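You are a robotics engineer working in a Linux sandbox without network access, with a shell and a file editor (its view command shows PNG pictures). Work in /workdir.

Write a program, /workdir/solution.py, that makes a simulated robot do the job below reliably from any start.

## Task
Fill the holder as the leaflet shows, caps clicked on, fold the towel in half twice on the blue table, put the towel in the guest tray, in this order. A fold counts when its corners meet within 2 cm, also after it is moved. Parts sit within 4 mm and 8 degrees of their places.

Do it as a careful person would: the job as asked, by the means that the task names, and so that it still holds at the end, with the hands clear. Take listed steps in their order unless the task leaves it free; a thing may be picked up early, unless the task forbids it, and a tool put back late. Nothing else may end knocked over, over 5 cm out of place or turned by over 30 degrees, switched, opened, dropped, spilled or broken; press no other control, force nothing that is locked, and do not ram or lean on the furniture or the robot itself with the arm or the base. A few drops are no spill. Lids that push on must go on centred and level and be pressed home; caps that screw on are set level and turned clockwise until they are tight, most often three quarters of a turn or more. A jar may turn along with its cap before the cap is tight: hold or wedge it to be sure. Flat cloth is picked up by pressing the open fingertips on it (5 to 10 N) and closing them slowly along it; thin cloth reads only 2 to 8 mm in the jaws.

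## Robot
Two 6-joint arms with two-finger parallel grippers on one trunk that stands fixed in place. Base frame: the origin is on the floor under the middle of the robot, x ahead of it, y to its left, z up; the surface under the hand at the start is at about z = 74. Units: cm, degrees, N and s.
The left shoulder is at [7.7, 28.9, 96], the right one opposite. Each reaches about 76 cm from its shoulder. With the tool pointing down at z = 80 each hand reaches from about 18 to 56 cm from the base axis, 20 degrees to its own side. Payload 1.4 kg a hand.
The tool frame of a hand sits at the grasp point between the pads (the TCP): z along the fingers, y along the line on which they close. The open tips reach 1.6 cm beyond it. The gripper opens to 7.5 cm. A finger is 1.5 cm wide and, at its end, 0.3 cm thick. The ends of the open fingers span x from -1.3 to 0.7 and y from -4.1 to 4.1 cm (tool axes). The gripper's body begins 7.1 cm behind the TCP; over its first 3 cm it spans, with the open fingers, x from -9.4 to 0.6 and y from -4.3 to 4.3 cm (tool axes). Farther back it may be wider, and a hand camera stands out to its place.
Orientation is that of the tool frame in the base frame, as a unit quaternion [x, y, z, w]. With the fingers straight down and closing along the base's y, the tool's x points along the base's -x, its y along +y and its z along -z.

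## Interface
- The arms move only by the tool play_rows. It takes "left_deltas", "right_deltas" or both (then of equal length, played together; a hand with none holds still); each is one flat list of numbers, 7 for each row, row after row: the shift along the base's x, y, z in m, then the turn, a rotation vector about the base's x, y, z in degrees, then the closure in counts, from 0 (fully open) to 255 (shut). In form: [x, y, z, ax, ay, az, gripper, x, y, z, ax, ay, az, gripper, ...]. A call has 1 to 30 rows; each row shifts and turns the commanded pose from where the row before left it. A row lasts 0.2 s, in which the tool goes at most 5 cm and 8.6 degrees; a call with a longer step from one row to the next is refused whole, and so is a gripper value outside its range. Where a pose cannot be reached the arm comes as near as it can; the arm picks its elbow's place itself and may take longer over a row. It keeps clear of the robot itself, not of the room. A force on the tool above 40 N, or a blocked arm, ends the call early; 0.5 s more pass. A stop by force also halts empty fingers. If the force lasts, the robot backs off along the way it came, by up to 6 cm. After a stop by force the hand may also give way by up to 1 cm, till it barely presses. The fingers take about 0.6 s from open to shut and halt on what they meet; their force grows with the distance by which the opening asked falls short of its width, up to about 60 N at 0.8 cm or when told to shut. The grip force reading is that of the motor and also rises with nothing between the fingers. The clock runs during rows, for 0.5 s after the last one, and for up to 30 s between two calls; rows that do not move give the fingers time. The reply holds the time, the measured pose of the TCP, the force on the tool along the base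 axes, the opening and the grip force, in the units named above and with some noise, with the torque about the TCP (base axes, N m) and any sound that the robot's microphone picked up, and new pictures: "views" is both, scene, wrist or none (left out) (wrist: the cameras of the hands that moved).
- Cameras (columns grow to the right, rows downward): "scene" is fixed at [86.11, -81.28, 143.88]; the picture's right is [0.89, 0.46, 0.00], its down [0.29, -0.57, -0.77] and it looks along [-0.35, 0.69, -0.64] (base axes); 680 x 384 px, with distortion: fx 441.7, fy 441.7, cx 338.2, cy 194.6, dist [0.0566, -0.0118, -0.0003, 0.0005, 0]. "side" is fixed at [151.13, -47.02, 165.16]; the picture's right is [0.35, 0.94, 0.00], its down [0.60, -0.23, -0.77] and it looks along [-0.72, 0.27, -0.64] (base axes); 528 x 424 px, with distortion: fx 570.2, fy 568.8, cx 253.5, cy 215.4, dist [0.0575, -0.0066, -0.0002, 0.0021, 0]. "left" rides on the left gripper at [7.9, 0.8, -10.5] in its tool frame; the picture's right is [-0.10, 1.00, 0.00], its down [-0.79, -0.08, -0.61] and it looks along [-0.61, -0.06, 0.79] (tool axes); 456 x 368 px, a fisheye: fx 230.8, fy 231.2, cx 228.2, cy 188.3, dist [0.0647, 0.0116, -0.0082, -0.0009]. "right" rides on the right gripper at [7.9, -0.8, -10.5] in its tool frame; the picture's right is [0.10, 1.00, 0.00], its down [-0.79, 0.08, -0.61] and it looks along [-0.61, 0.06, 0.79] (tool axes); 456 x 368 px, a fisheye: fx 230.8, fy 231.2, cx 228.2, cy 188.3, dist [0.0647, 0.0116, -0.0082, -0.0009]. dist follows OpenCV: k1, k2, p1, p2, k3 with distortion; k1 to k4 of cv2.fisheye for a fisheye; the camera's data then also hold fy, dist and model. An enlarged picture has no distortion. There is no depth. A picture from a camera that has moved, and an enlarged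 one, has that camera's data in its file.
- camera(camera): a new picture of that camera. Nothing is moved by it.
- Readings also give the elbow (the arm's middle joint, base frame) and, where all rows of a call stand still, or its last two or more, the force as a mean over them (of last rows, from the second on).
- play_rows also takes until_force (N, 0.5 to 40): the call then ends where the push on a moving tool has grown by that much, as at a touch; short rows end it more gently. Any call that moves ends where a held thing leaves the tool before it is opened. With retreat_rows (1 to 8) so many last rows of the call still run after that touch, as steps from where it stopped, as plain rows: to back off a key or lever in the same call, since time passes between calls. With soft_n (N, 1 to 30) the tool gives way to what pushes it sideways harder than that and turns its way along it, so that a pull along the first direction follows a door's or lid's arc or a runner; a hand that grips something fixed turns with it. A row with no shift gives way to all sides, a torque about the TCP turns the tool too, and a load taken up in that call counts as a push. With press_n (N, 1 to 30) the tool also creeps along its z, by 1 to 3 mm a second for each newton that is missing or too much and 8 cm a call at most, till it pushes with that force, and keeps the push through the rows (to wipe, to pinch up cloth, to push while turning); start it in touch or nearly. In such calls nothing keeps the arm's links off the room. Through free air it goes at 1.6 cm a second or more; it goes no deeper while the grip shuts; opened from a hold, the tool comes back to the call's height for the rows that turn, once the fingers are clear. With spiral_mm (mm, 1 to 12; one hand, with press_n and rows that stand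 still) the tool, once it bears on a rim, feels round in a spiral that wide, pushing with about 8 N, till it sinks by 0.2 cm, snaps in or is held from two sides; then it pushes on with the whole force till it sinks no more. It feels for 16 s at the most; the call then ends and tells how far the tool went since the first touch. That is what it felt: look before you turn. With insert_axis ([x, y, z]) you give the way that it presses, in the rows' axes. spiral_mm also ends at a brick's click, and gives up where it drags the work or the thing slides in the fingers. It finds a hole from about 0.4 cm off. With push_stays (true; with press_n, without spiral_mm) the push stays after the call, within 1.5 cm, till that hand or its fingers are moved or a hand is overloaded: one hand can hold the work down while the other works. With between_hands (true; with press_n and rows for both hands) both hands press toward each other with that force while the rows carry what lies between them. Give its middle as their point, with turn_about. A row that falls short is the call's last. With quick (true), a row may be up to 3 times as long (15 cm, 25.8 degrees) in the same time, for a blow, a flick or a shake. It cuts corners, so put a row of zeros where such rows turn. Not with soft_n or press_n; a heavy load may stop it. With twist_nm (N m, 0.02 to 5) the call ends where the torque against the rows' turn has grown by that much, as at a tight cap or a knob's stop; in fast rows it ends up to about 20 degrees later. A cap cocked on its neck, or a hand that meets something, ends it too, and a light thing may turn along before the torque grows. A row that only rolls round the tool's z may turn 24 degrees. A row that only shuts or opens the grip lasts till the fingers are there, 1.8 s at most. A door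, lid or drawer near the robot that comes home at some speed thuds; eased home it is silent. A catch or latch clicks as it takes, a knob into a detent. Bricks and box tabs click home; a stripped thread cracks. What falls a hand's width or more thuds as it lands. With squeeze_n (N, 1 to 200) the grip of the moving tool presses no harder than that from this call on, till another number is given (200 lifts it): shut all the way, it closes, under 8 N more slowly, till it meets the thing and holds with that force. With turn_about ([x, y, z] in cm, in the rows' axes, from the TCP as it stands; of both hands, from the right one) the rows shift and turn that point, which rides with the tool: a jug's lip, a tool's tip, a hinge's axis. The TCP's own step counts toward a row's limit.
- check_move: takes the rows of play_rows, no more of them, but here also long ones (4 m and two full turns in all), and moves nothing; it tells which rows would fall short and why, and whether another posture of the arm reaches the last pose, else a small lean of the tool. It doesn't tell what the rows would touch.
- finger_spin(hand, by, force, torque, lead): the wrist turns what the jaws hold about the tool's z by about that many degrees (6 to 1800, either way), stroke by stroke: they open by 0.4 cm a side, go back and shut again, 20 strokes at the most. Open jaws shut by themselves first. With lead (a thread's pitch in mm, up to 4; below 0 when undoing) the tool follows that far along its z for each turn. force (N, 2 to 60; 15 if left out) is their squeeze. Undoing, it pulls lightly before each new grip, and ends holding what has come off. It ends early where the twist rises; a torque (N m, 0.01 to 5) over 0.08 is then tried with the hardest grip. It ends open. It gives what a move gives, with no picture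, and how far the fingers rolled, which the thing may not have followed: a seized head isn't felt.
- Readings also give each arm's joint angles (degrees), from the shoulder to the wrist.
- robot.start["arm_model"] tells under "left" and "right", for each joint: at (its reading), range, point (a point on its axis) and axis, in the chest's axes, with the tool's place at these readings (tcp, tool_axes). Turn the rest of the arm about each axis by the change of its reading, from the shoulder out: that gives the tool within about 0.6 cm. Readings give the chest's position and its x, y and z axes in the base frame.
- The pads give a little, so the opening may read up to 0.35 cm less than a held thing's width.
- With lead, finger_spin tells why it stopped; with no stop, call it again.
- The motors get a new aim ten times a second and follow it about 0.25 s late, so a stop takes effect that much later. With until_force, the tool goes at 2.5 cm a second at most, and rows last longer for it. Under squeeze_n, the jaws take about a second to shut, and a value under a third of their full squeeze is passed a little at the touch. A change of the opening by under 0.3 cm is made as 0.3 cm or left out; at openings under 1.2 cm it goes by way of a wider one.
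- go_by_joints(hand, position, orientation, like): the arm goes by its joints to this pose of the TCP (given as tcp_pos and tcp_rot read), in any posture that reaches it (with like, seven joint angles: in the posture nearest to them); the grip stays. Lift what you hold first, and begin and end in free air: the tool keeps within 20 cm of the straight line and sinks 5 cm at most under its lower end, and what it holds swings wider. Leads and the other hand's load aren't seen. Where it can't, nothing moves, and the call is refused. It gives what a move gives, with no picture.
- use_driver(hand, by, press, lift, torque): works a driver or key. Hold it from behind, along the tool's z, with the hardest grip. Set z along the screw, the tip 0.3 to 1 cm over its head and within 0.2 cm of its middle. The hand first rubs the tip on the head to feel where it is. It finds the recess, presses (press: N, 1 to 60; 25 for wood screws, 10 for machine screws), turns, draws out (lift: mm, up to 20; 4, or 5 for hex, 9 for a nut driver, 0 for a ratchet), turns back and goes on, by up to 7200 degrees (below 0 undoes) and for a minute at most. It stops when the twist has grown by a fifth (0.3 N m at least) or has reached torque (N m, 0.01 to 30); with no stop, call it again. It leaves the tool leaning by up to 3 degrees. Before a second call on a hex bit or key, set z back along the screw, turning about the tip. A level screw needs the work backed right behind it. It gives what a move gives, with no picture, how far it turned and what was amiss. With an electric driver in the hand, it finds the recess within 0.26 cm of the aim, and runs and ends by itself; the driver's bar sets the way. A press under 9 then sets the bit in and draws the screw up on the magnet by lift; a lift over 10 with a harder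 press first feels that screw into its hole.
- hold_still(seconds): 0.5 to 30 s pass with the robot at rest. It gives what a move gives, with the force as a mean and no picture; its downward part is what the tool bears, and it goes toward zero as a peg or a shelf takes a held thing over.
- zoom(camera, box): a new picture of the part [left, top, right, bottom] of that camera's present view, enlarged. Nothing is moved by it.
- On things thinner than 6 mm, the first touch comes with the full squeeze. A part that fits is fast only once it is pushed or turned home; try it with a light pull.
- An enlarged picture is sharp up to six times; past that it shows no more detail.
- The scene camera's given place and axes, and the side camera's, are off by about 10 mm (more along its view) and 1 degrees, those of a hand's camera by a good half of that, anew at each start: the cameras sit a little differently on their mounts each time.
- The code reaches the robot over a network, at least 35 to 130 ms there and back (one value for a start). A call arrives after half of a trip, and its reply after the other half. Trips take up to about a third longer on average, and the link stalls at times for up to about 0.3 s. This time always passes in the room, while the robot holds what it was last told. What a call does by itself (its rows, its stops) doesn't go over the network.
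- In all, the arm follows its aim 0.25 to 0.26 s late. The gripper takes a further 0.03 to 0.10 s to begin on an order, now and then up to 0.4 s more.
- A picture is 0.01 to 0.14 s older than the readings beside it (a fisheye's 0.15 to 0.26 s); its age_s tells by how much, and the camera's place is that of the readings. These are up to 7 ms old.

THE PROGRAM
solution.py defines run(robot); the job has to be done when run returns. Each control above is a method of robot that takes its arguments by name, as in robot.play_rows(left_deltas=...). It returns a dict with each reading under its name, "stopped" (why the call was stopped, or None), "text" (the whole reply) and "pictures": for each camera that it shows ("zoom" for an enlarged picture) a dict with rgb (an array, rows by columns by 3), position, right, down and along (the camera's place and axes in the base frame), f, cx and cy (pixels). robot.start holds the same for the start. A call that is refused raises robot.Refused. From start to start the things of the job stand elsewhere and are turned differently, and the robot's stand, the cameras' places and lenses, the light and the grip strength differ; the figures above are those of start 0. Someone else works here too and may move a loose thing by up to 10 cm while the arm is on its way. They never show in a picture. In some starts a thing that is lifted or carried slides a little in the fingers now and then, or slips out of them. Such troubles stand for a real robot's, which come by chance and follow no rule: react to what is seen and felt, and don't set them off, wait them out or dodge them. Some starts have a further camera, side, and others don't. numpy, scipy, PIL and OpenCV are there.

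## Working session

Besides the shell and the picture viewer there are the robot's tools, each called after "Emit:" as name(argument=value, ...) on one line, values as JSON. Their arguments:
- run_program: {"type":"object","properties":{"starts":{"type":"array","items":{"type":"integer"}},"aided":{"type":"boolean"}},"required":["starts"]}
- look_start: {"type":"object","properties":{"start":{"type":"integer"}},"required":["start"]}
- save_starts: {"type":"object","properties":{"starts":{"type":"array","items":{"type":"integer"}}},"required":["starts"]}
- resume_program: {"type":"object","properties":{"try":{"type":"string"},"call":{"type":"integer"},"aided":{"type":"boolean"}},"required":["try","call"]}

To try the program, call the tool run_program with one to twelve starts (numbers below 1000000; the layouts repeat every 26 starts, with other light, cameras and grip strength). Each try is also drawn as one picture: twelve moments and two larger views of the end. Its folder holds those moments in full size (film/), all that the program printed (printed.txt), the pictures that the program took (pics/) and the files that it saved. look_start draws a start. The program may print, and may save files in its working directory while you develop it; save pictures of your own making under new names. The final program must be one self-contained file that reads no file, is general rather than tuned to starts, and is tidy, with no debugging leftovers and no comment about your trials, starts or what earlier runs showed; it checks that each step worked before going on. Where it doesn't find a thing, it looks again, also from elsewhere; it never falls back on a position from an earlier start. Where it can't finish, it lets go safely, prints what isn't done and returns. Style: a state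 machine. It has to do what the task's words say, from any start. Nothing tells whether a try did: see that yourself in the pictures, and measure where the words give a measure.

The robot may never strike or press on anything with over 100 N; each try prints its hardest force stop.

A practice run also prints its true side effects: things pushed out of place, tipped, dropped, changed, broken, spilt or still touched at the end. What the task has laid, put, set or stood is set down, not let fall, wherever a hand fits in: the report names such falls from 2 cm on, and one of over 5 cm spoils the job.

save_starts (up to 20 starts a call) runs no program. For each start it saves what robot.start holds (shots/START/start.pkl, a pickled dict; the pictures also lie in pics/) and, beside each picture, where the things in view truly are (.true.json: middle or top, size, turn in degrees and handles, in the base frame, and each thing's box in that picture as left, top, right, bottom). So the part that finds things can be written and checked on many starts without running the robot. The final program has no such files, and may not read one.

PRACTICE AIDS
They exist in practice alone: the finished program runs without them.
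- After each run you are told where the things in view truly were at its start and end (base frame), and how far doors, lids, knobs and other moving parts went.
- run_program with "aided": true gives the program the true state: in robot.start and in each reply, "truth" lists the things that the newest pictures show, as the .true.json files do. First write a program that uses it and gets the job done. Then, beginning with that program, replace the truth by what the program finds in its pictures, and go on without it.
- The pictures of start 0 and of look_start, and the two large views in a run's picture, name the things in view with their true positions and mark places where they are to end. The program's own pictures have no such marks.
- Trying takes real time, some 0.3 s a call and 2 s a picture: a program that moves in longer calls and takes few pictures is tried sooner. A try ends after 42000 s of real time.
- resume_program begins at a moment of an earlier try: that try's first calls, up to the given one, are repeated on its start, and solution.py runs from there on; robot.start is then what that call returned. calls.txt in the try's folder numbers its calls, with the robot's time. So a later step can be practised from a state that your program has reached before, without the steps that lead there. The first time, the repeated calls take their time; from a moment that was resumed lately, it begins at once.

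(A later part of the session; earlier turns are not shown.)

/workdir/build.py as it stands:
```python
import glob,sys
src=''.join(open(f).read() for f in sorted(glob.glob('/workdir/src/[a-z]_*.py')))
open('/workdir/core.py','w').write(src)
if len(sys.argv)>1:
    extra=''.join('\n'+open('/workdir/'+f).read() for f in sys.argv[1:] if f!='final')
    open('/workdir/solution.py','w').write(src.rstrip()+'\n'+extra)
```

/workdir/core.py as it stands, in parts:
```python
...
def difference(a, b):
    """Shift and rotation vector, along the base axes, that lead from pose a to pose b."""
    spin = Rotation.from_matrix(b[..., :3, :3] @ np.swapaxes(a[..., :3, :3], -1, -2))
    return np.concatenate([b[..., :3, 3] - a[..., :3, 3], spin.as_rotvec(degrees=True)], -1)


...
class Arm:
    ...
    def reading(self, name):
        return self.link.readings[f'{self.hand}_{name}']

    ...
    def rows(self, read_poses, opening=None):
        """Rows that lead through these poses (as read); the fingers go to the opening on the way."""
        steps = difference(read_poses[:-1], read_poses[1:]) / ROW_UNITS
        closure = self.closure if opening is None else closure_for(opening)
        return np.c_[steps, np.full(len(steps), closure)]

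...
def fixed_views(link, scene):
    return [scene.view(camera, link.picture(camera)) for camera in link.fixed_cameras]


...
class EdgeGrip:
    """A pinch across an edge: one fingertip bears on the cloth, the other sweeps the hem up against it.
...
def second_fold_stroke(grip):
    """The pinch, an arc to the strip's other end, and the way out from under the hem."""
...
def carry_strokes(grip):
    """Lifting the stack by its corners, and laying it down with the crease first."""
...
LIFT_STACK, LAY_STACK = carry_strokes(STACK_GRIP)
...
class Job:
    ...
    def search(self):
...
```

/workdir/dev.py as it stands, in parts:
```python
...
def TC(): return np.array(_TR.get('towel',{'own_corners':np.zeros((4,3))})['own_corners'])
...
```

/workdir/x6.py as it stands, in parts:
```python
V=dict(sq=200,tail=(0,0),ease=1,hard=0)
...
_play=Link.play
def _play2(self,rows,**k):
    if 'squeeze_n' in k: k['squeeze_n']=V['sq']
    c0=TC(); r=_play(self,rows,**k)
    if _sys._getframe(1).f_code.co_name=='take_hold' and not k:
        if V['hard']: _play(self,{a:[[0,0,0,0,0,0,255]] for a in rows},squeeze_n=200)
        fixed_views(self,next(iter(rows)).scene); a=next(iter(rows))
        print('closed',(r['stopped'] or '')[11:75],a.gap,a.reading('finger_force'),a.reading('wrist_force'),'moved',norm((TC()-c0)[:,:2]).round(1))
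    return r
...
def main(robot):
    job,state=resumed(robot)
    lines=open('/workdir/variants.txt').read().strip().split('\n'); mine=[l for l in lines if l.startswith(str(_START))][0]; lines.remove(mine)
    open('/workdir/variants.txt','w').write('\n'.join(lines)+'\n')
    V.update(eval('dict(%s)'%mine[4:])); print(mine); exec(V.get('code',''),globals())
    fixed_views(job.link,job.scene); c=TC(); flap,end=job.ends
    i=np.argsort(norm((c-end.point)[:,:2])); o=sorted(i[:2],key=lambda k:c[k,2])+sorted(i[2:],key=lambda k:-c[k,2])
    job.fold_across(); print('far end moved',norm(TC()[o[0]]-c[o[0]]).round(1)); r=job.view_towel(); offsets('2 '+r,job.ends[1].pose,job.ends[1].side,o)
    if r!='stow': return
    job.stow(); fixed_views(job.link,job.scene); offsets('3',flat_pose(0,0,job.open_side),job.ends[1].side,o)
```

```bash
cd /workdir && cat > q35.py <<'E'
import glob,re,sys
for run in sorted(sum((glob.glob('runs/%s_*'%a) for a in sys.argv[2:]),[])):
    L=open(run+'/log.txt').read().split('\n'); st=None
    for i,l in enumerate(L):
        if l.startswith('=='): st=l.split()[1]
        if 'nip_hem' in l and st==sys.argv[1]:
            j=max(k for k in range(i-6,i) if 'squeeze_n' in L[k])
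            F=lambda s:re.search(r'F(\[.*?\])',s).group(1)
            mv=next((re.search(r'moved (\[.*?\])',x).group(1) for x in L[i:i+8] if 'sight_corner' in x),'')
            sq=lambda s:re.sub(r'\s+',' ',s).replace('[ ','[')
            print(run[-3:],sq(F(L[j])),sq(F(L[j+1])),'STOP' if 'stopped' in L[j+1] else '',sq(re.sub(r'calls \d+|stray.*?\]|\d: ','',l[23:])),sq(mv))
E
python q35.py fold_across 080 079
```

```text
193 [-1. -1.1 7.5] [-0.6 -0.5 5.6]   right gap 0.74 42.5 nip [6.4 -1.8 0.2] tilt 36 side 1 {[2.2, 0.9, 0.3], [2.3, 0.7, 1.9]} [1.2 3. 2. ]
194 [-1.2 0.4 7.2] [-0.2 2.8 6.3]   left gap 0.84 40.4 nip [6.8 -1.9 0.2] tilt 13 side 1 {[2.5, 0.9, 2.0], [2.3, 1.2, 0.3]} [0.9 2.9 1. ]
194 [-1. 0.1 6.9] [0.3 2.1 9. ]   left gap 0.74 38.1 nip [6.6 -2. 0.2] tilt 13 side 1 {[1.4, 0.2, 2.7], [2.0, 1.2, 0.3]} [0.2 1.6 0. ]
197 [1.5 0.3 6.5] [-1.6 0.8 5.2]   right gap 0.72 59.8 nip [6.5 -1.9 0.3] tilt 28 side 1 {[2.2, 1.4, 0.9], [2.2, 1.6, 0.3]} [0.2 2.2 3. ]
199 [0.6 1. 6.9] [-1.4 0.1 6.3]   right gap 0.72 52.0 nip [6.6 -2. 0.4] tilt 21 side 1 {[2.0, 1.2, 1.8], [2.5, 1.5, 0.3]} [-1. 1.6 0. ]
199 [-0.3 -2.1 7.4] [-1.5 0.6 6.2]   right gap 0.87 24.5 nip [6.6 -2. 0.1] tilt 21 side 1 {[2.1, 1.4, 0.3], [1.9, 0.9, 1.0]} [-1.5 2.5 -1. ]
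201 [-0.4 -0.2 6.2] [-0.8 2.2 8.9]   left gap 0.79 45.3 nip [6.7 -2.4 0.1] tilt 12 side 1 {[2.0, 0.4, 2.0], [1.8, 0.8, 0.3]} [0. 2. 1.]
201 [0.9 0.3 7.8] [0.1 1.8 7.2]   left gap 0.81 40.3 nip [6.6 -2.1 0.1] tilt 13 side 1 {[1.3, 0.4, 2.5], [2.2, 0.9, 0.9]} [-0.1 1.4 0. ]
204 [-0.4 0.3 9. ] [-0.2 2.2 8.6]   left gap 0.86 51.7 nip [6.6 -2.4 0.3] tilt 6 side 1 {[1.0, 1.1, 1.6], [1.5, 1.4, 0.3]} [0. 1.9 0. ]
204 [-0.5 -0.4 9.3] [-0.8 3.6 11.1]   left gap 0.78 18.9 nip [6.7 -1.8 0.1] tilt 13 side 1 {[1.9, 2.1, 0.3], [0.8, 1.6, 1.3]} [-0.2 2.5 1. ]
206 [0.6 -0.9 6.8] [-0.6 1.5 7.8]   left gap 0.82 55.2 nip [6.7 -2.2 0.3] tilt 13 side 1 {[2.5, 1.2, 1.5], [3.2, 1.6, 0.3]} [0.1 2.2 1. ]
206 [-1.6 0.6 8.9] [-1.1 1.9 9.7]   left gap 0.8 50.6 nip [6.8 -2.1 0.3] tilt 13 side 1 {[2.6, 1.3, 1.8], [3.2, 1.5, 0.4]} [-0.2 2.6 -0. ]
208 [0. 0.4 4.4] [-1.4 0.2 6.1]   right gap 0.85 34.0 nip [6.5 -1.9 0.1] tilt 21 side 1 {[1.7, 1.0, 0.3], [1.8, 0.6, 1.5]} [-1.9 1.8 -1. ]
208 [0.5 -0.1 5.4] [-1.5 0.4 6. ]   right gap 0.78 48.5 nip [6.7 -2. 0.1] tilt 21 side 1 {[1.2, 0.1, 2.0], [1.7, 0.9, 0.3]} [-0.8 1.3 1. ]
212 [0.2 -0.3 7.4] [-1.5 1.7 8. ]   left gap 0.96 47.6 nip [6.7 -1.9 0.2] tilt 13 side 1 {[1.3, 1.3, 0.5], [1.1, 0.9, 1.8]} [-0.8 1.4 0. ]
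215 [-1. -0.3 10.1] [-1.8 -0.2 3.3] STOP  left gap 0.84 41.5 nip [6.6 -1.9 0.4] tilt 13 side 1 {[2.8, 1.3, 0.3], [1.6, 1.3, 1.2]} [-1. 1.5 1. ]
217 [-0.1 -0.1 9.3] [-0.7 1.5 6.5]   left gap 0.88 45.2 nip [6.7 -2.2 0.2] tilt 13 side 1 {[1.5, 1.5, 0.3], [0.8, 0.9, 1.1]} [-0.1 1.7 -0. ]
218 [0. 0.4 7.6] [0.3 1.5 7.7]   left gap 0.82 45.4 nip [6.6 -2. 0.1] tilt 13 side 1 {[2.0, 1.2, 0.3], [1.3, 0.9, 1.6]} [0.3 2.4 -1. ]
218 [-1.9 -0.4 6.6] [-0.2 1.9 6.6]   left gap 0.8 44.9 nip [6.7 -2.1 0.1] tilt 13 side 1 {[1.9, 0.9, 1.0], [2.0, 1.0, 0.3]} [0.4 1.5 2. ]
219 [-0.6 1.3 6.3] [-1.8 1.1 5.6]   right gap 0.73 44.7 nip [6.6 -1.7 0.2] tilt 28 side 1 {[1.4, 0.2, 2.2], [2.3, 1.2, 0.3]} [-1.5 1.5 -2. ]
219 [-1.2 -2. 7.9] [-1.7 0.2 6.7]   right gap 0.78 13.2 nip [6.5 -1.9 0.2] tilt 36 side 1 {[2.8, 0.5, 0.8], [2.4, -0.0, 1.3]} [-1.1 1.8 -5. ]
219 [-1. -0.1 6.4] [-2.2 1.1 6.2]   right gap 0.7 53.3 nip [6.6 -2.1 0.3] tilt 36 side 1 {[3.5, 0.1, 0.5], [2.6, 0.5, 1.7]} [-1.2 2.3 -3. ]
220 [-0.9 -1.1 7.6] [-0.3 1.2 7.2]   left gap 0.7 41.7 nip [6.7 -1.8 0.2] tilt 13 side 1 {[-0.0, 0.5, 2.1], [1.5, 1.5, 0.3]} [0.6 1.5 0. ]
220 [-0.9 0.1 10. ] [-0.4 3.4 8.9]   left gap 0.85 49.4 nip [6.9 -1.6 0.2] tilt 14 side 1 {[1.1, 0.9, 3.1], [1.7, 1.9, 0.6]} [0.7 2.1 0. ]
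221 [-0.2 0.3 10.3] [0.3 2.9 9.1]   left gap 0.79 43.5 nip [6.7 -2.1 0.2] tilt 13 side 1 {[1.7, 2.3, 0.7], [1.1, 2.0, 1.6]} [-0.1 2.2 -1. ]
221 [-0.4 0.2 8.3] [-0.8 1.5 6.5]   left gap 0.87 22.4 nip [6.8 -2.1 0.2] tilt 13 side 1 {[1.3, 2.5, 0.3], [0.6, 2.0, 0.8]} [0.1 2. 0. ]
222 [-1.3 0.5 12.4] [0.2 0.2 2.7] STOP  left gap 0.73 49.8 nip [6.9 -1.5 0.7] tilt 13 side 1 {[1.5, 2.3, 1.0], [2.2, 2.4, 0.3]} [-1.6 3. 1. ]
222 [-1.1 -0.1 9.7] [-1.3 2.5 8.2]   left gap 0.82 16.9 nip [6.6 -2.4 0.3] tilt 13 side 1 {[2.5, 1.6, 0.4], [1.8, 1.4, 0.5]} [-1.5 2.8 -1. ]
222 [-1.5 -1.3 11.7] [-1. 0.4 2.4] STOP  left gap 0.69 49.4 nip [7.5 -1.9 0.8] tilt 22 side 1 {[3.0, 2.5, 0.3], [2.2, 1.7, 2.5]} [-2.2 3.8 1. ]
223 [0.9 -1.1 8.6] [-1.2 0.5 4.8]   right gap 0.89 18.5 nip [6.7 -2.2 0.2] tilt 28 side 1 {[2.7, 0.9, 0.3], [2.5, 1.2, 0.8]} [-1. 1.7 2. ]
223 [0.1 -0.6 7.2] [-1.5 0.8 6.1]   right gap 0.75 49.4 nip [6.6 -2. 0.1] tilt 21 side 1 {[1.8, 1.3, 0.3], [1.9, 0.9, 1.6]} [-1.7 1.6 -1. ]
227 [-0.8 -0.1 8.9] [-1.3 2.9 11.8]   left gap 0.94 50.2 nip [6.6 -2. 0.2] tilt 13 side 1 {[1.2, 1.1, 2.3], [2.0, 1.9, 0.3]} [0.1 1.7 1. ]
227 [-1.6 -1. 10. ] [-1.2 2.4 8. ]   left gap 0.86 41.4 nip [6.6 -2.2 0.2] tilt 13 side 1 {[1.5, 1.5, 0.3], [1.7, 1.1, 1.0]} [-0.1 1.7 -0. ]
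238 [-0.3 0. 6.4] [-2.1 0. 7.5]   left gap 0.9 42.8 nip [6.8 -1.9 0.1] tilt 13 side 1 {[0.4, 0.6, 2.7], [1.4, 1.2, 0.3]} [-1.2 1.3 -1. ]
238 [-0.1 -0.6 5.5] [-1.5 1.2 7.4]   left gap 0.77 14.8 nip [6.8 -1.9 0.1] tilt 13 side 1 {[0.5, 0.8, 1.5], [1.6, 1.5, 0.3]} [-1.1 1.7 0. ]
241 [-1.7 -0.9 9.8] [-1.4 1.1 3.7] STOP  left gap 0.77 47.1 nip [6.6 -1.8 0.5] tilt 20 side 1 {[2.1, 1.4, 0.3], [1.2, 0.8, 1.1]} [-1.4 1.3 0. ]
241 [-0.3 -0.4 10.4] [-1.5 1.2 8.4]   left gap 0.77 58.8 nip [6.5 -2.3 0.2] tilt 12 side 1 {[2.4, 1.3, 0.3], [1.6, 0.8, 1.0]} [-1. 1.5 1. ]
241 [-1.6 0. 9.9] [-0.9 0.8 2.2] STOP  left gap 0.79 46.9 nip [6.8 -1.9 0.5] tilt 13 side 1 {[3.1, 1.4, 0.7], [2.1, 1.0, 1.2]} [-1. 1.6 1. ]
242 [-2.5 0.6 8.7] [-0.6 1.4 6.1]   left gap 0.87 34.4 nip [6.5 -1.8 0.3] tilt 36 side 1 {[1.8, 0.7, 1.2], [1.1, 1.4, 0.3]} [0.9 1.3 -1. ]
242 [-2.2 -0.4 6.8] [0.1 1.7 6.3]   left gap 0.9 28.5 nip [6.6 -1.8 0.3] tilt 36 side 1 {[0.6, 1.1, 1.2], [0.9, 1.2, 0.3]} [1. 1.7 -6. ]
```

```bash
cd /workdir && python - <<'E'
s=open('x6.py').read()
s=s.replace("    fixed_views(job.link,job.scene); c=TC(); flap","""    global STRIP_GRIP,STACK_GRIP,SECOND_FOLD,LIFT_STACK,LAY_STACK
    STRIP_GRIP=EdgeGrip(**{**dict(layers=2, along=6.5, opening=5.0, lean=22, rest=0.8, drag=0.1),**V.get('a',{})})
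    STACK_GRIP=EdgeGrip(**{**dict(layers=4, along=5.0, opening=7.4, lean=26, rest=1.2, press=12.0, drag=0.25, rows=15),**V.get('b',{})})
    SECOND_FOLD=second_fold_stroke(STRIP_GRIP); LIFT_STACK,LAY_STACK=carry_strokes(STACK_GRIP)
    fixed_views(job.link,job.scene); c=TC(); flap""")
s=s.replace("    c0=TC(); r=_play(self,rows,**k)\n    if _sys._getframe(1).f_code.co_name=='take_hold' and not k:\n","""    c0=TC(); closing=_sys._getframe(1).f_code.co_name=='take_hold' and not k; a=next(iter(rows))
    if closing and len(rows[a])>3:
        r=_play(self,{a:rows[a][:-2]}); print('mid',(r['stopped'] or '')[11:75],a.reading('wrist_force'),'off',difference(a.command,a.read_pose).round(1)); rows={a:rows[a][-2:]}
    r=_play(self,rows,**k)
    if closing:
""")
open('x6.py','w').write(s)
E
cat > variants.txt <<'E'
222 a=dict(drag=.7),b=dict(drag=.7)
222 a=dict(drag=1),b=dict(drag=1)
222 a=dict(floor=.1,press=3),b=dict(floor=.1,press=6)
E
python build.py dev.py x6.py
```

```text
(no output)
```

Emit:
resume_program(try="080_start222", call=333, aided=true)

```text
start 222: the program ran to its end; ended at 581 s after 47 calls; force stops 0; side effects: none; picture: runs/088_start222/film.png
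truly, at the start (base frame, cm): mini shampoo bottle middle [27.7, 39.6, 77.6], turned -158.0 degrees; mini hair oil bottle middle [48.3, 37.6, 77.6], turned -18.0 degrees; mini body wash bottle middle [41.7, 7.4, 77.6], turned -41.0 degrees; mini lotion bottle middle [32.0, 12.6, 77.6], turned -174.0 degrees; talc shaker middle [25.2, 16.3, 77.3], turned -10.0 degrees; bottle cap middle [46.6, 18.0, 74.8], turned 155.0 degrees; bottle cap middle [34.0, 34.0, 74.8], turned 42.0 degrees; bottle cap middle [55.6, 29.2, 74.8], turned -54.0 degrees; bottle cap middle [44.5, 12.4, 74.8], turned 121.0 degrees; towel middle [55.9, -8.3, 76.6], its own corners [[47.1, -3.5, 74.3], [54.9, -13.5, 74.3], [64.2, -21.2, 75.6], [52.9, 2.6, 74.3]], 24% lying open; blue table top [64.3, 12.0, 74.0], turned -45.0 degrees; tray top [74.2, -25.5, 74.5], turned -43.0 degrees; bottle holder middle [63.3, 11.0, 75.2], turned -45.0 degrees
truly, at the end (base frame, cm): mini shampoo bottle middle [55.3, 18.9, 78.4], turned 122.0 degrees; mini hair oil bottle middle [59.4, 14.9, 78.4], turned -43.0 degrees; mini body wash bottle middle [63.4, 10.9, 78.4], turned -26.0 degrees; mini lotion bottle middle [67.4, 6.9, 78.4], turned -166.0 degrees; talc shaker middle [71.3, 3.0, 78.1], turned 63.0 degrees; bottle cap middle [55.3, 18.9, 81.9], turned 143.0 degrees; bottle cap middle [63.4, 10.9, 81.9], turned 0.0 degrees; bottle cap middle [67.4, 6.9, 81.9], turned -74.0 degrees; bottle cap middle [59.4, 14.9, 81.9], turned 130.0 degrees; towel middle [73.7, -26.4, 75.9], its own corners [[63.6, -30.9, 75.0], [63.3, -32.2, 75.3], [63.6, -31.1, 76.9], [64.3, -30.1, 74.8]], 26% lying open; blue table top [64.3, 12.0, 74.0], turned -45.0 degrees; tray top [74.2, -25.5, 74.5], turned -43.0 degrees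; guest tray middle [74.2, -25.5, 75.4], turned -43.0 degrees; bottle holder middle [63.3, 11.0, 75.2], turned -45.0 degrees
222 a=dict(drag=.7),b=dict(drag=.7)
mid  [-2.9, 1.7, 11.2] off [ 1.1 -0.3  0.9 -0.2 -1.4 -0. ]
closed  0.79 50.5 [-1.7, 2.4, 11.3] moved [2.5 2.8 2.6 2.6]
far end moved 2.6
2 stow worst 1.2 b,c,d [ 0.1 -0.1  0.9] [0.5 0.2 2.3] [ 0.4 -1.1  2.5]
mid row 14 (right hand): the held thing left the tool; the commanded [0.8, 0.1, 1.4] off [0. 0. 0. 0. 0. 0.]
closed  1.06 56.1 [0.6, 0.0, 1.2] moved [0.7 0.9 2.5 1. ]
3 worst 1.3 b,c,d [0.  1.1 1. ] [0.7 2.2 1.3] [0.2 1.2 2.9]
```

Emit:
resume_program(try="080_start222", call=333, aided=true)

```text
start 222: the program ran to its end; ended at 581 s after 47 calls; force stops 0; side effects: none; picture: runs/089_start222/film.png
truly, at the start (base frame, cm): mini shampoo bottle middle [27.7, 39.6, 77.6], turned -158.0 degrees; mini hair oil bottle middle [48.3, 37.6, 77.6], turned -18.0 degrees; mini body wash bottle middle [41.7, 7.4, 77.6], turned -41.0 degrees; mini lotion bottle middle [32.0, 12.6, 77.6], turned -174.0 degrees; talc shaker middle [25.2, 16.3, 77.3], turned -10.0 degrees; bottle cap middle [46.6, 18.0, 74.8], turned 155.0 degrees; bottle cap middle [34.0, 34.0, 74.8], turned 42.0 degrees; bottle cap middle [55.6, 29.2, 74.8], turned -54.0 degrees; bottle cap middle [44.5, 12.4, 74.8], turned 121.0 degrees; towel middle [55.9, -8.3, 76.6], its own corners [[47.1, -3.5, 74.3], [54.9, -13.5, 74.3], [64.2, -21.2, 75.6], [52.9, 2.6, 74.3]], 24% lying open; blue table top [64.3, 12.0, 74.0], turned -45.0 degrees; tray top [74.2, -25.5, 74.5], turned -43.0 degrees; bottle holder middle [63.3, 11.0, 75.2], turned -45.0 degrees
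truly, at the end (base frame, cm): mini shampoo bottle middle [55.3, 18.9, 78.4], turned 122.0 degrees; mini hair oil bottle middle [59.4, 14.9, 78.4], turned -43.0 degrees; mini body wash bottle middle [63.4, 10.9, 78.4], turned -26.0 degrees; mini lotion bottle middle [67.4, 6.9, 78.4], turned -166.0 degrees; talc shaker middle [71.3, 3.0, 78.1], turned 63.0 degrees; bottle cap middle [55.3, 18.9, 81.9], turned 143.0 degrees; bottle cap middle [63.4, 10.9, 81.9], turned 0.0 degrees; bottle cap middle [67.4, 6.9, 81.9], turned -74.0 degrees; bottle cap middle [59.4, 14.9, 81.9], turned 130.0 degrees; towel middle [73.6, -25.9, 75.8], its own corners [[63.5, -30.5, 75.0], [63.2, -31.4, 75.6], [63.6, -30.5, 77.0], [64.0, -29.7, 74.8]], 26% lying open; blue table top [64.3, 12.0, 74.0], turned -45.0 degrees; tray top [74.2, -25.5, 74.5], turned -43.0 degrees; guest tray middle [74.2, -25.5, 75.4], turned -43.0 degrees; bottle holder middle [63.3, 11.0, 75.2], turned -45.0 degrees
222 a=dict(drag=1),b=dict(drag=1)
mid  [-0.5, -0.6, 6.1] off [ 1.4 -0.8  0.9  0.9 -1.  -0.3]
closed  0.76 54.3 [-0.3, 0.1, 7.8] moved [2.2 2.8 2.6 2.4]
far end moved 2.4
2 stow worst 1.2 b,c,d [ 0.1 -0.1  0.9] [0.3 0.3 2.2] [ 0.2 -0.9  2.5]
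mid row 14 (right hand): the held thing left the tool; the commanded [-0.8, 0.0, 0.3] off [0. 0. 0. 0. 0. 0.]
closed  1.06 55.8 [-0.6, 0.2, 1.7] moved [1.  1.3 3.2 0.7]
3 worst 1.0 b,c,d [0.2 0.9 1. ] [0.6 1.8 1.6] [0.3 0.9 3. ]
```

Emit:
resume_program(try="080_start222", call=333, aided=true)

```text
start 222: the program ran to its end; ended at 581 s after 48 calls; force stops 0; side effects: none; picture: runs/090_start222/film.png
truly, at the start (base frame, cm): mini shampoo bottle middle [27.7, 39.6, 77.6], turned -158.0 degrees; mini hair oil bottle middle [48.3, 37.6, 77.6], turned -18.0 degrees; mini body wash bottle middle [41.7, 7.4, 77.6], turned -41.0 degrees; mini lotion bottle middle [32.0, 12.6, 77.6], turned -174.0 degrees; talc shaker middle [25.2, 16.3, 77.3], turned -10.0 degrees; bottle cap middle [46.6, 18.0, 74.8], turned 155.0 degrees; bottle cap middle [34.0, 34.0, 74.8], turned 42.0 degrees; bottle cap middle [55.6, 29.2, 74.8], turned -54.0 degrees; bottle cap middle [44.5, 12.4, 74.8], turned 121.0 degrees; towel middle [55.9, -8.3, 76.6], its own corners [[47.1, -3.5, 74.3], [54.9, -13.5, 74.3], [64.2, -21.2, 75.6], [52.9, 2.6, 74.3]], 24% lying open; blue table top [64.3, 12.0, 74.0], turned -45.0 degrees; tray top [74.2, -25.5, 74.5], turned -43.0 degrees; bottle holder middle [63.3, 11.0, 75.2], turned -45.0 degrees
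truly, at the end (base frame, cm): mini shampoo bottle middle [55.3, 18.9, 78.4], turned 122.0 degrees; mini hair oil bottle middle [59.4, 14.9, 78.4], turned -43.0 degrees; mini body wash bottle middle [63.4, 10.9, 78.4], turned -26.0 degrees; mini lotion bottle middle [67.4, 6.9, 78.4], turned -166.0 degrees; talc shaker middle [71.3, 3.0, 78.1], turned 63.0 degrees; bottle cap middle [55.3, 18.9, 81.9], turned 143.0 degrees; bottle cap middle [63.4, 10.9, 81.9], turned 0.0 degrees; bottle cap middle [67.4, 6.9, 81.9], turned -74.0 degrees; bottle cap middle [59.4, 14.9, 81.9], turned 130.0 degrees; towel middle [73.2, -26.7, 75.7], its own corners [[62.4, -30.1, 75.0], [62.3, -31.0, 75.7], [63.0, -30.2, 76.9], [63.4, -29.5, 74.8]], 26% lying open; blue table top [64.3, 12.0, 74.0], turned -45.0 degrees; tray top [74.2, -25.5, 74.5], turned -43.0 degrees; guest tray middle [74.2, -25.5, 75.4], turned -43.0 degrees; bottle holder middle [63.3, 11.0, 75.2], turned -45.0 degrees
222 a=dict(floor=.1,press=3),b=dict(floor=.1,press=6)
mid  [-2.5, 4.2, 10.1] off [ 0.4  0.2  0.4  0.1 -0.5  0.2]
closed  0.73 53.0 [-0.5, 1.8, 6.4] moved [0.9 1.6 1.7 1. ]
far end moved 1.0
2 stow worst 1.5 b,c,d [ 0.1 -0.1  0.9] [ 0.1 -0.   2.4] [ 0.3 -1.5  2.5]
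mid row 14 (right hand): the held thing left the tool; the commanded [0.0, -0.6, 1.0] off [0. 0. 0. 0. 0. 0.]
closed  1.09 58.9 [-0.4, 0.4, 1.4] moved [2.3 1.7 0.9 3. ]
3 worst 1.2 b,c,d [-0.3  1.1  1. ] [0.3 1.8 1.7] [0.2 0.8 2.9]
```

```bash
cd /workdir && sed -i 's/if closing and len(rows\[a\])>3:/if closing and len(rows[a])>3 and V.get("split"):/' x6.py && cat > variants.txt <<'E'
222 a=dict(drag=.7),b=dict(drag=.7)
222 a=dict(drag=.6,floor=-.1),b=dict(drag=.55)
E
python build.py dev.py x6.py; ./lw 089_start222 365 372 230
```

```text
365 t554 hover>approach>_play2 4  r [44.03 -3.29 78.11] F[-0.8 -0.1  0.9] gap 7.46/0.1 
366 t556 take_hold>take_hold>_play2 6 {'squeeze_n': 200} r [43.96 -3.47 76.04] F[-1.8  0.3 14.7] gap 7.42/0.1 
367 t560 take_hold>take_hold>_play2 14  r [45.41 -5.57 76.68] F[-0.8  0.   0.3] gap 1.52/7.5 stopped in row 14 (right hand): the held thing left the tool; 
368 t562 take_hold>take_hold>_play2 2  r [45.41 -5.67 76.59] F[-0.6  0.2  1.7] gap 1.06/55.8 
369 camera side _play2>fixed_views>picture
370 camera scene _play2>fixed_views>picture
      nip_hem ## op 7.4 right calls 9 gap 1.06 55.8 stray [-0.1  0.2] nip [ 5.2 -0.7  1. ] tilt 35 side -1 {0: [2.3, -0.1, 1.5], 1: [2.4, 0.4, 2.7], 2: [2.2, 1.2, 4.8], 3: [2.2, -0.7, 0.8]}
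371 t565 sweep>sweep>_play2 13  r [38.11 11.68 97.61] F[-1.4 -1.6 -1.3] gap 1.06/54.4 
372 t572 sweep>sweep>_play2 27  r [ 80.63 -18.01  95.63] F[-1.5 -0.2  0.1] gap 0.99/51.2 
```

Emit:
resume_program(try="080_start222", call=333, aided=true)

```text
start 222: the program ran to its end; ended at 584 s after 45 calls; force stops 0; side effects: none; picture: runs/091_start222/film.png
truly, at the start (base frame, cm): mini shampoo bottle middle [27.7, 39.6, 77.6], turned -158.0 degrees; mini hair oil bottle middle [48.3, 37.6, 77.6], turned -18.0 degrees; mini body wash bottle middle [41.7, 7.4, 77.6], turned -41.0 degrees; mini lotion bottle middle [32.0, 12.6, 77.6], turned -174.0 degrees; talc shaker middle [25.2, 16.3, 77.3], turned -10.0 degrees; bottle cap middle [46.6, 18.0, 74.8], turned 155.0 degrees; bottle cap middle [34.0, 34.0, 74.8], turned 42.0 degrees; bottle cap middle [55.6, 29.2, 74.8], turned -54.0 degrees; bottle cap middle [44.5, 12.4, 74.8], turned 121.0 degrees; towel middle [55.9, -8.3, 76.6], its own corners [[47.1, -3.5, 74.3], [54.9, -13.5, 74.3], [64.2, -21.2, 75.6], [52.9, 2.6, 74.3]], 24% lying open; blue table top [64.3, 12.0, 74.0], turned -45.0 degrees; tray top [74.2, -25.5, 74.5], turned -43.0 degrees; bottle holder middle [63.3, 11.0, 75.2], turned -45.0 degrees
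truly, at the end (base frame, cm): mini shampoo bottle middle [55.3, 18.9, 78.4], turned 122.0 degrees; mini hair oil bottle middle [59.4, 14.9, 78.4], turned -43.0 degrees; mini body wash bottle middle [63.4, 10.9, 78.4], turned -26.0 degrees; mini lotion bottle middle [67.4, 6.9, 78.4], turned -166.0 degrees; talc shaker middle [71.3, 3.0, 78.1], turned 63.0 degrees; bottle cap middle [55.3, 18.9, 81.9], turned 143.0 degrees; bottle cap middle [63.4, 10.9, 81.9], turned 0.0 degrees; bottle cap middle [67.4, 6.9, 81.9], turned -74.0 degrees; bottle cap middle [59.4, 14.9, 81.9], turned 130.0 degrees; towel middle [73.2, -26.3, 75.7], its own corners [[62.8, -30.1, 75.1], [62.3, -30.9, 75.8], [62.9, -29.8, 76.9], [63.6, -29.5, 74.8]], 26% lying open; blue table top [64.3, 12.0, 74.0], turned -45.0 degrees; tray top [74.2, -25.5, 74.5], turned -43.0 degrees; guest tray middle [74.2, -25.5, 75.4], turned -43.0 degrees; bottle holder middle [63.3, 11.0, 75.2], turned -45.0 degrees
222 a=dict(drag=.7),b=dict(drag=.7)
closed  0.76 54.9 [-1.9, 2.2, 8.6] moved [2.9 3.2 3.  3. ]
far end moved 2.9
2 stow worst 1.3 b,c,d [ 0.1 -0.1  0.9] [0.  0.1 2.2] [ 0.1 -1.1  2.5]
closed  1.12 58.7 [-0.5, -0.6, 13.3] moved [0.4 0.8 2.9 0.5]
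3 worst 1.3 b,c,d [-0.2  1.   1.1] [0.  1.9 1.8] [-0.3  0.7  2.9]
```

Emit:
resume_program(try="080_start222", call=333, aided=true)

```text
start 222: the program ran to its end; ended at 584 s after 45 calls; force stops 0; side effects: none; picture: runs/092_start222/film.png
truly, at the start (base frame, cm): mini shampoo bottle middle [27.7, 39.6, 77.6], turned -158.0 degrees; mini hair oil bottle middle [48.3, 37.6, 77.6], turned -18.0 degrees; mini body wash bottle middle [41.7, 7.4, 77.6], turned -41.0 degrees; mini lotion bottle middle [32.0, 12.6, 77.6], turned -174.0 degrees; talc shaker middle [25.2, 16.3, 77.3], turned -10.0 degrees; bottle cap middle [46.6, 18.0, 74.8], turned 155.0 degrees; bottle cap middle [34.0, 34.0, 74.8], turned 42.0 degrees; bottle cap middle [55.6, 29.2, 74.8], turned -54.0 degrees; bottle cap middle [44.5, 12.4, 74.8], turned 121.0 degrees; towel middle [55.9, -8.3, 76.6], its own corners [[47.1, -3.5, 74.3], [54.9, -13.5, 74.3], [64.2, -21.2, 75.6], [52.9, 2.6, 74.3]], 24% lying open; blue table top [64.3, 12.0, 74.0], turned -45.0 degrees; tray top [74.2, -25.5, 74.5], turned -43.0 degrees; bottle holder middle [63.3, 11.0, 75.2], turned -45.0 degrees
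truly, at the end (base frame, cm): mini shampoo bottle middle [55.3, 18.9, 78.4], turned 122.0 degrees; mini hair oil bottle middle [59.4, 14.9, 78.4], turned -43.0 degrees; mini body wash bottle middle [63.4, 10.9, 78.4], turned -26.0 degrees; mini lotion bottle middle [67.4, 6.9, 78.4], turned -166.0 degrees; talc shaker middle [71.3, 3.0, 78.1], turned 63.0 degrees; bottle cap middle [55.3, 18.9, 81.9], turned 143.0 degrees; bottle cap middle [63.4, 10.9, 81.9], turned 0.0 degrees; bottle cap middle [67.4, 6.9, 81.9], turned -74.0 degrees; bottle cap middle [59.4, 14.9, 81.9], turned 130.0 degrees; towel middle [73.2, -26.3, 75.8], its own corners [[62.7, -30.7, 75.0], [62.5, -31.4, 75.7], [63.1, -30.3, 76.8], [63.5, -29.8, 74.8]], 26% lying open; blue table top [64.3, 12.0, 74.0], turned -45.0 degrees; tray top [74.2, -25.5, 74.5], turned -43.0 degrees; guest tray middle [74.2, -25.5, 75.4], turned -43.0 degrees; bottle holder middle [63.3, 11.0, 75.2], turned -45.0 degrees
222 a=dict(drag=.6,floor=-.1),b=dict(drag=.55)
closed  0.73 59.0 [-1.4, 1.5, 8.0] moved [2.4 2.8 2.6 2.6]
far end moved 2.6
2 stow worst 1.4 b,c,d [0.  0.  0.9] [0.  0.1 2.3] [ 0.  -1.3  2.5]
closed  1.12 58.3 [-0.9, -1.1, 14.4] moved [0.6 0.4 2.4 1.3]
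3 worst 1.3 b,c,d [0.  1.2 1. ] [0.4 1.8 1.7] [0.1 0.6 2.8]
```

```bash
cd /workdir && python q35.py stow 080 | cut -c1-220; for r in 083 084 085 088 089 090 091 092; do grep nip_hem runs/${r}_*/log.txt | tail -1 | cut -c23-250; done
```

```text
217 [-0.2 0.9 13.6] [-2. -8.1 20. ]   right gap 1.3 57.2 nip [4.9 -2.7 0.3] tilt 13 side -1 {[0.2, -0.9, 5.0], [0.6, -1.0, 0.4], [0.9, 0.0, 0.3], [0.6, 0.3, 1.4]} 
218 [-0.8 0.2 12.8] [0.8 0.7 1. ] STOP  right gap 1.35 48.7 nip [5.1 -3.3 0.7] tilt 13 side -1 {[3.6, -0.5, 0.3], [2.2, -1.2, 5.5], [2.7, -0.1, 2.7], [2.4, 0.1, 0.6]} 
218 [-0.1 1.2 13.2] [-2.6 -8.5 21.1]   right gap 1.18 49.9 nip [4.9 -2.5 0.3] tilt 12 side -1 {[2.0, 0.9, 0.5], [2.6, 0.9, 1.1], [1.5, 0.0, 4.1], [3.2, 0.8, 0.3]} 
219 [-0.2 -0.4 12.8] [-0.3 -1.2 13.2]   right gap 1.06 48.2 nip [5. -3. 0.2] tilt 35 side -1 {[3.2, -0.7, 2.4], [2.6, -0.9, 1.6], [2.7, -1.5, 0.5], [3.1, -0.3, 4.6]} 
220 [-0.1 0.4 12.6] [-0.3 -2.2 16.6]   right gap 1.22 48.7 nip [5.4 -4.3 0.9] tilt 13 side -1 {[2.5, -2.7, 2.0], [1.9, -1.8, 4.5], [2.0, -3.2, 5.2], [2.2, -3.2, 1.1]} 
220 [0.2 1.4 12.2] [-1. -2.4 16. ]   right gap 1.07 46.2 nip [4.9 -3. 0.1] tilt 13 side -1 {[2.1, -0.8, 2.1], [2.9, -1.0, 1.3], [1.7, -2.2, 0.8], [1.8, -0.8, 4.8]} 
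221 [1.8 0.6 13.1] [-1. -5.6 18.5]   right gap 1.2 49.5 nip [4.9 -3. 0.1] tilt 13 side -1 {[1.5, -2.1, 4.5], [1.8, -2.4, 0.3], [1.7, -2.6, 0.8], [1.9, -1.2, 1.3]} 
221 [0.7 0.7 11.9] [-0.5 -5.6 16.8]   right gap 1.23 46.8 nip [4.8 -3. 0. ] tilt 12 side -1 {[1.5, -2.8, 0.8], [1.9, -2.6, 4.9], [2.6, -1.3, 2.3], [2.4, -1.5, 0.9]} 
222 [-1.7 -1.2 13.6] [0.4 0.5 -0.4] STOP  right gap 1.29 55.3 nip [5.7 -3.3 0.9] tilt 36 side -1 {[2.3, -2.9, 1.5], [2.4, -1.9, 2.1], [2.4, -1.9, 5.3], [2.7, -2.5, 0.3]} 
222 [-3. 0.6 15.9] [1.3 -0.3 1.1] STOP  right gap 1.06 54.9 nip [5.8 -2.8 0.9] tilt 37 side -1 {[3.0, -1.2, 4.8], [3.0, -2.5, 1.0], [2.6, -1.9, 1.9], [2.8, -1.5, 2.8]} 
222 [-1. 0.3 12.2] [-0.7 -1.2 14.5]   right gap 0.89 59.6 nip [5.1 -3.5 0.2] tilt 35 side -1 {[3.1, -3.0, 0.2], [1.6, -1.3, 4.8], [2.1, -2.8, 0.9], [2.8, -3.0, 0.6]} 
223 [-1.7 0.6 14.7] [-0.1 -1.6 13.4]   right gap 1.12 59.2 nip [5.1 -3.4 0.3] tilt 35 side -1 {[2.2, -1.7, 3.8], [3.8, -1.8, 0.3], [2.5, -2.0, 1.1], [2.7, -1.6, 1.7]} 
223 [-3.9 -1.9 18.5] [-1.3 -3.5 14. ]   right gap 1.14 58.4 nip [5.1 -2.9 0.4] tilt 36 side -1 {[3.9, -1.3, 0.3], [3.2, -0.6, 4.5], [3.8, -1.5, 1.9], [3.2, -1.4, 0.7]} 
227 [-1.1 1.4 16.1] [-1. -7.8 18.8]   right gap 1.2 49.0 nip [5.2 -2.4 0.2] tilt 13 side -1 {[2.2, 0.0, 0.7], [2.4, 0.6, 1.6], [1.4, -1.3, 4.4], [2.3, -0.1, 0.2]} 
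227 [-1. 0.8 12.6] [-2.1 -9.6 23.4]   right gap 1.46 45.0 nip [5. -2.9 0.3] tilt 13 side -1 {[1.2, -1.7, 4.8], [2.3, -0.9, 0.3], [1.8, -1.1, 0.7], [2.4, -0.7, 1.1]} 
238 [-1.9 0.8 18.1] [-0.8 -3.6 16.9]   left gap 1.22 50.0 nip [5.1 -2.9 0.3] tilt 28 side -1 {[1.5, -0.6, 2.2], [1.9, -1.0, 1.3], [2.0, -1.5, 0.3], [1.5, -1.2, 4.1]} 
238 [-2.3 0.5 13.1] [-1.4 -3.3 15.4]   left gap 1.28 46.3 nip [5. -3. 0.3] tilt 28 side -1 {[1.6, -1.6, 0.7], [1.3, -0.9, 1.4], [1.2, -0.7, 4.8], [2.6, -0.8, 0.3]} 
241 [-1.9 -1.4 12.5] [-1.1 -4. 14.7]   right gap 1.17 59.0 nip [4.7 -2.7 0. ] tilt 35 side -1 {[2.4, -0.6, 0.2], [1.4, -0.1, 4.4], [1.4, -0.7, 1.6], [1.9, -0.6, 0.6]} 
241 [-1.6 -1.4 13.3] [0.4 -4.1 14.3]   right gap 1.19 56.9 nip [4.9 -2.9 0.1] tilt 35 side -1 {[2.5, -0.2, 3.8], [2.4, -1.4, 0.3], [2.3, -1.0, 1.5], [1.9, -0.7, 1.9]} 
242 [1.2 -0.6 10.3] [-0.5 0.9 0.4] STOP  right gap 1.3 51.5 nip [5. -4. 0.8] tilt 4 side -1 {[1.5, -1.3, 1.8], [1.7, -1.8, 0.7], [2.1, -2.3, 0.2], [1.9, -3.1, 5.6]} 
242 [0. 1.2 13.1] [-2.6 -4.9 18.8]   right gap 1.33 57.9 nip [4.8 -3. 0.3] tilt 4 side -1 {[1.2, -0.9, 0.7], [2.0, 0.4, 1.0], [1.2, -1.5, 5.1], [1.7, -0.5, 0.2]} 
4 right calls 8 gap 1.19 56.8 stray [-0.   0.2] nip [ 4.9 -3.2  0.1] tilt 35 side -1 {0: [1.4, -2.5, 1.2], 1: [1.6, -1.4, 1.5], 2: [1.3, -1.2, 4.3], 3: [1.6, -3.2, 0.5]}
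4 right calls 11 gap 1.25 22.3 stray [-0.  0.] nip [ 5.8 -0.8  1. ] tilt 38 side -1 {0: [2.3, -0.3, 1.4], 1: [2.3, 0.6, 2.3], 2: [2.3, 0.8, 4.7], 3: [2.4, -0.8, 0.8]}
4 right calls 8 gap 1.19 51.6 stray [-0.1  0.2] nip [ 4.9 -2.8  0.1] tilt 35 side -1 {0: [1.7, -2.3, 1.1], 1: [1.4, -1.4, 1.6], 2: [1.6, -0.6, 4.1], 3: [2.1, -2.8, 0.6]}
4 right calls 9 gap 1.06 56.1 stray [-0.1  0.3] nip [ 5.4 -1.4  0.9] tilt 36 side -1 {0: [2.4, -0.7, 1.4], 1: [2.8, -0.1, 2.7], 2: [2.4, 0.5, 4.8], 3: [2.4, -1.3, 0.7]}
4 right calls 9 gap 1.06 55.8 stray [-0.1  0.2] nip [ 5.2 -0.7  1. ] tilt 35 side -1 {0: [2.3, -0.1, 1.5], 1: [2.4, 0.4, 2.7], 2: [2.2, 1.2, 4.8], 3: [2.2, -0.7, 0.8]}
4 right calls 9 gap 1.09 58.9 stray [-0.   0.2] nip [ 5.3 -3.8  1. ] tilt 36 side -1 {0: [1.8, -3.2, 1.4], 1: [2.1, -2.6, 2.3], 2: [2.0, -1.8, 4.5], 3: [2.0, -3.8, 0.7]}
4 right calls 8 gap 1.12 58.7 stray [-0.1  0.2] nip [ 4.8 -1.3  0. ] tilt 35 side -1 {0: [1.7, -0.7, 0.8], 1: [1.6, -0.1, 1.9], 2: [1.7, 0.6, 4.5], 3: [1.7, -1.3, 0.3]}
4 right calls 8 gap 1.12 58.3 stray [-0.   0.2] nip [ 5.  -2.   0.2] tilt 36 side -1 {0: [1.6, -1.5, 0.9], 1: [1.7, -0.9, 1.9], 2: [1.9, -0.2, 4.3], 3: [1.9, -2.1, 0.3]}
```

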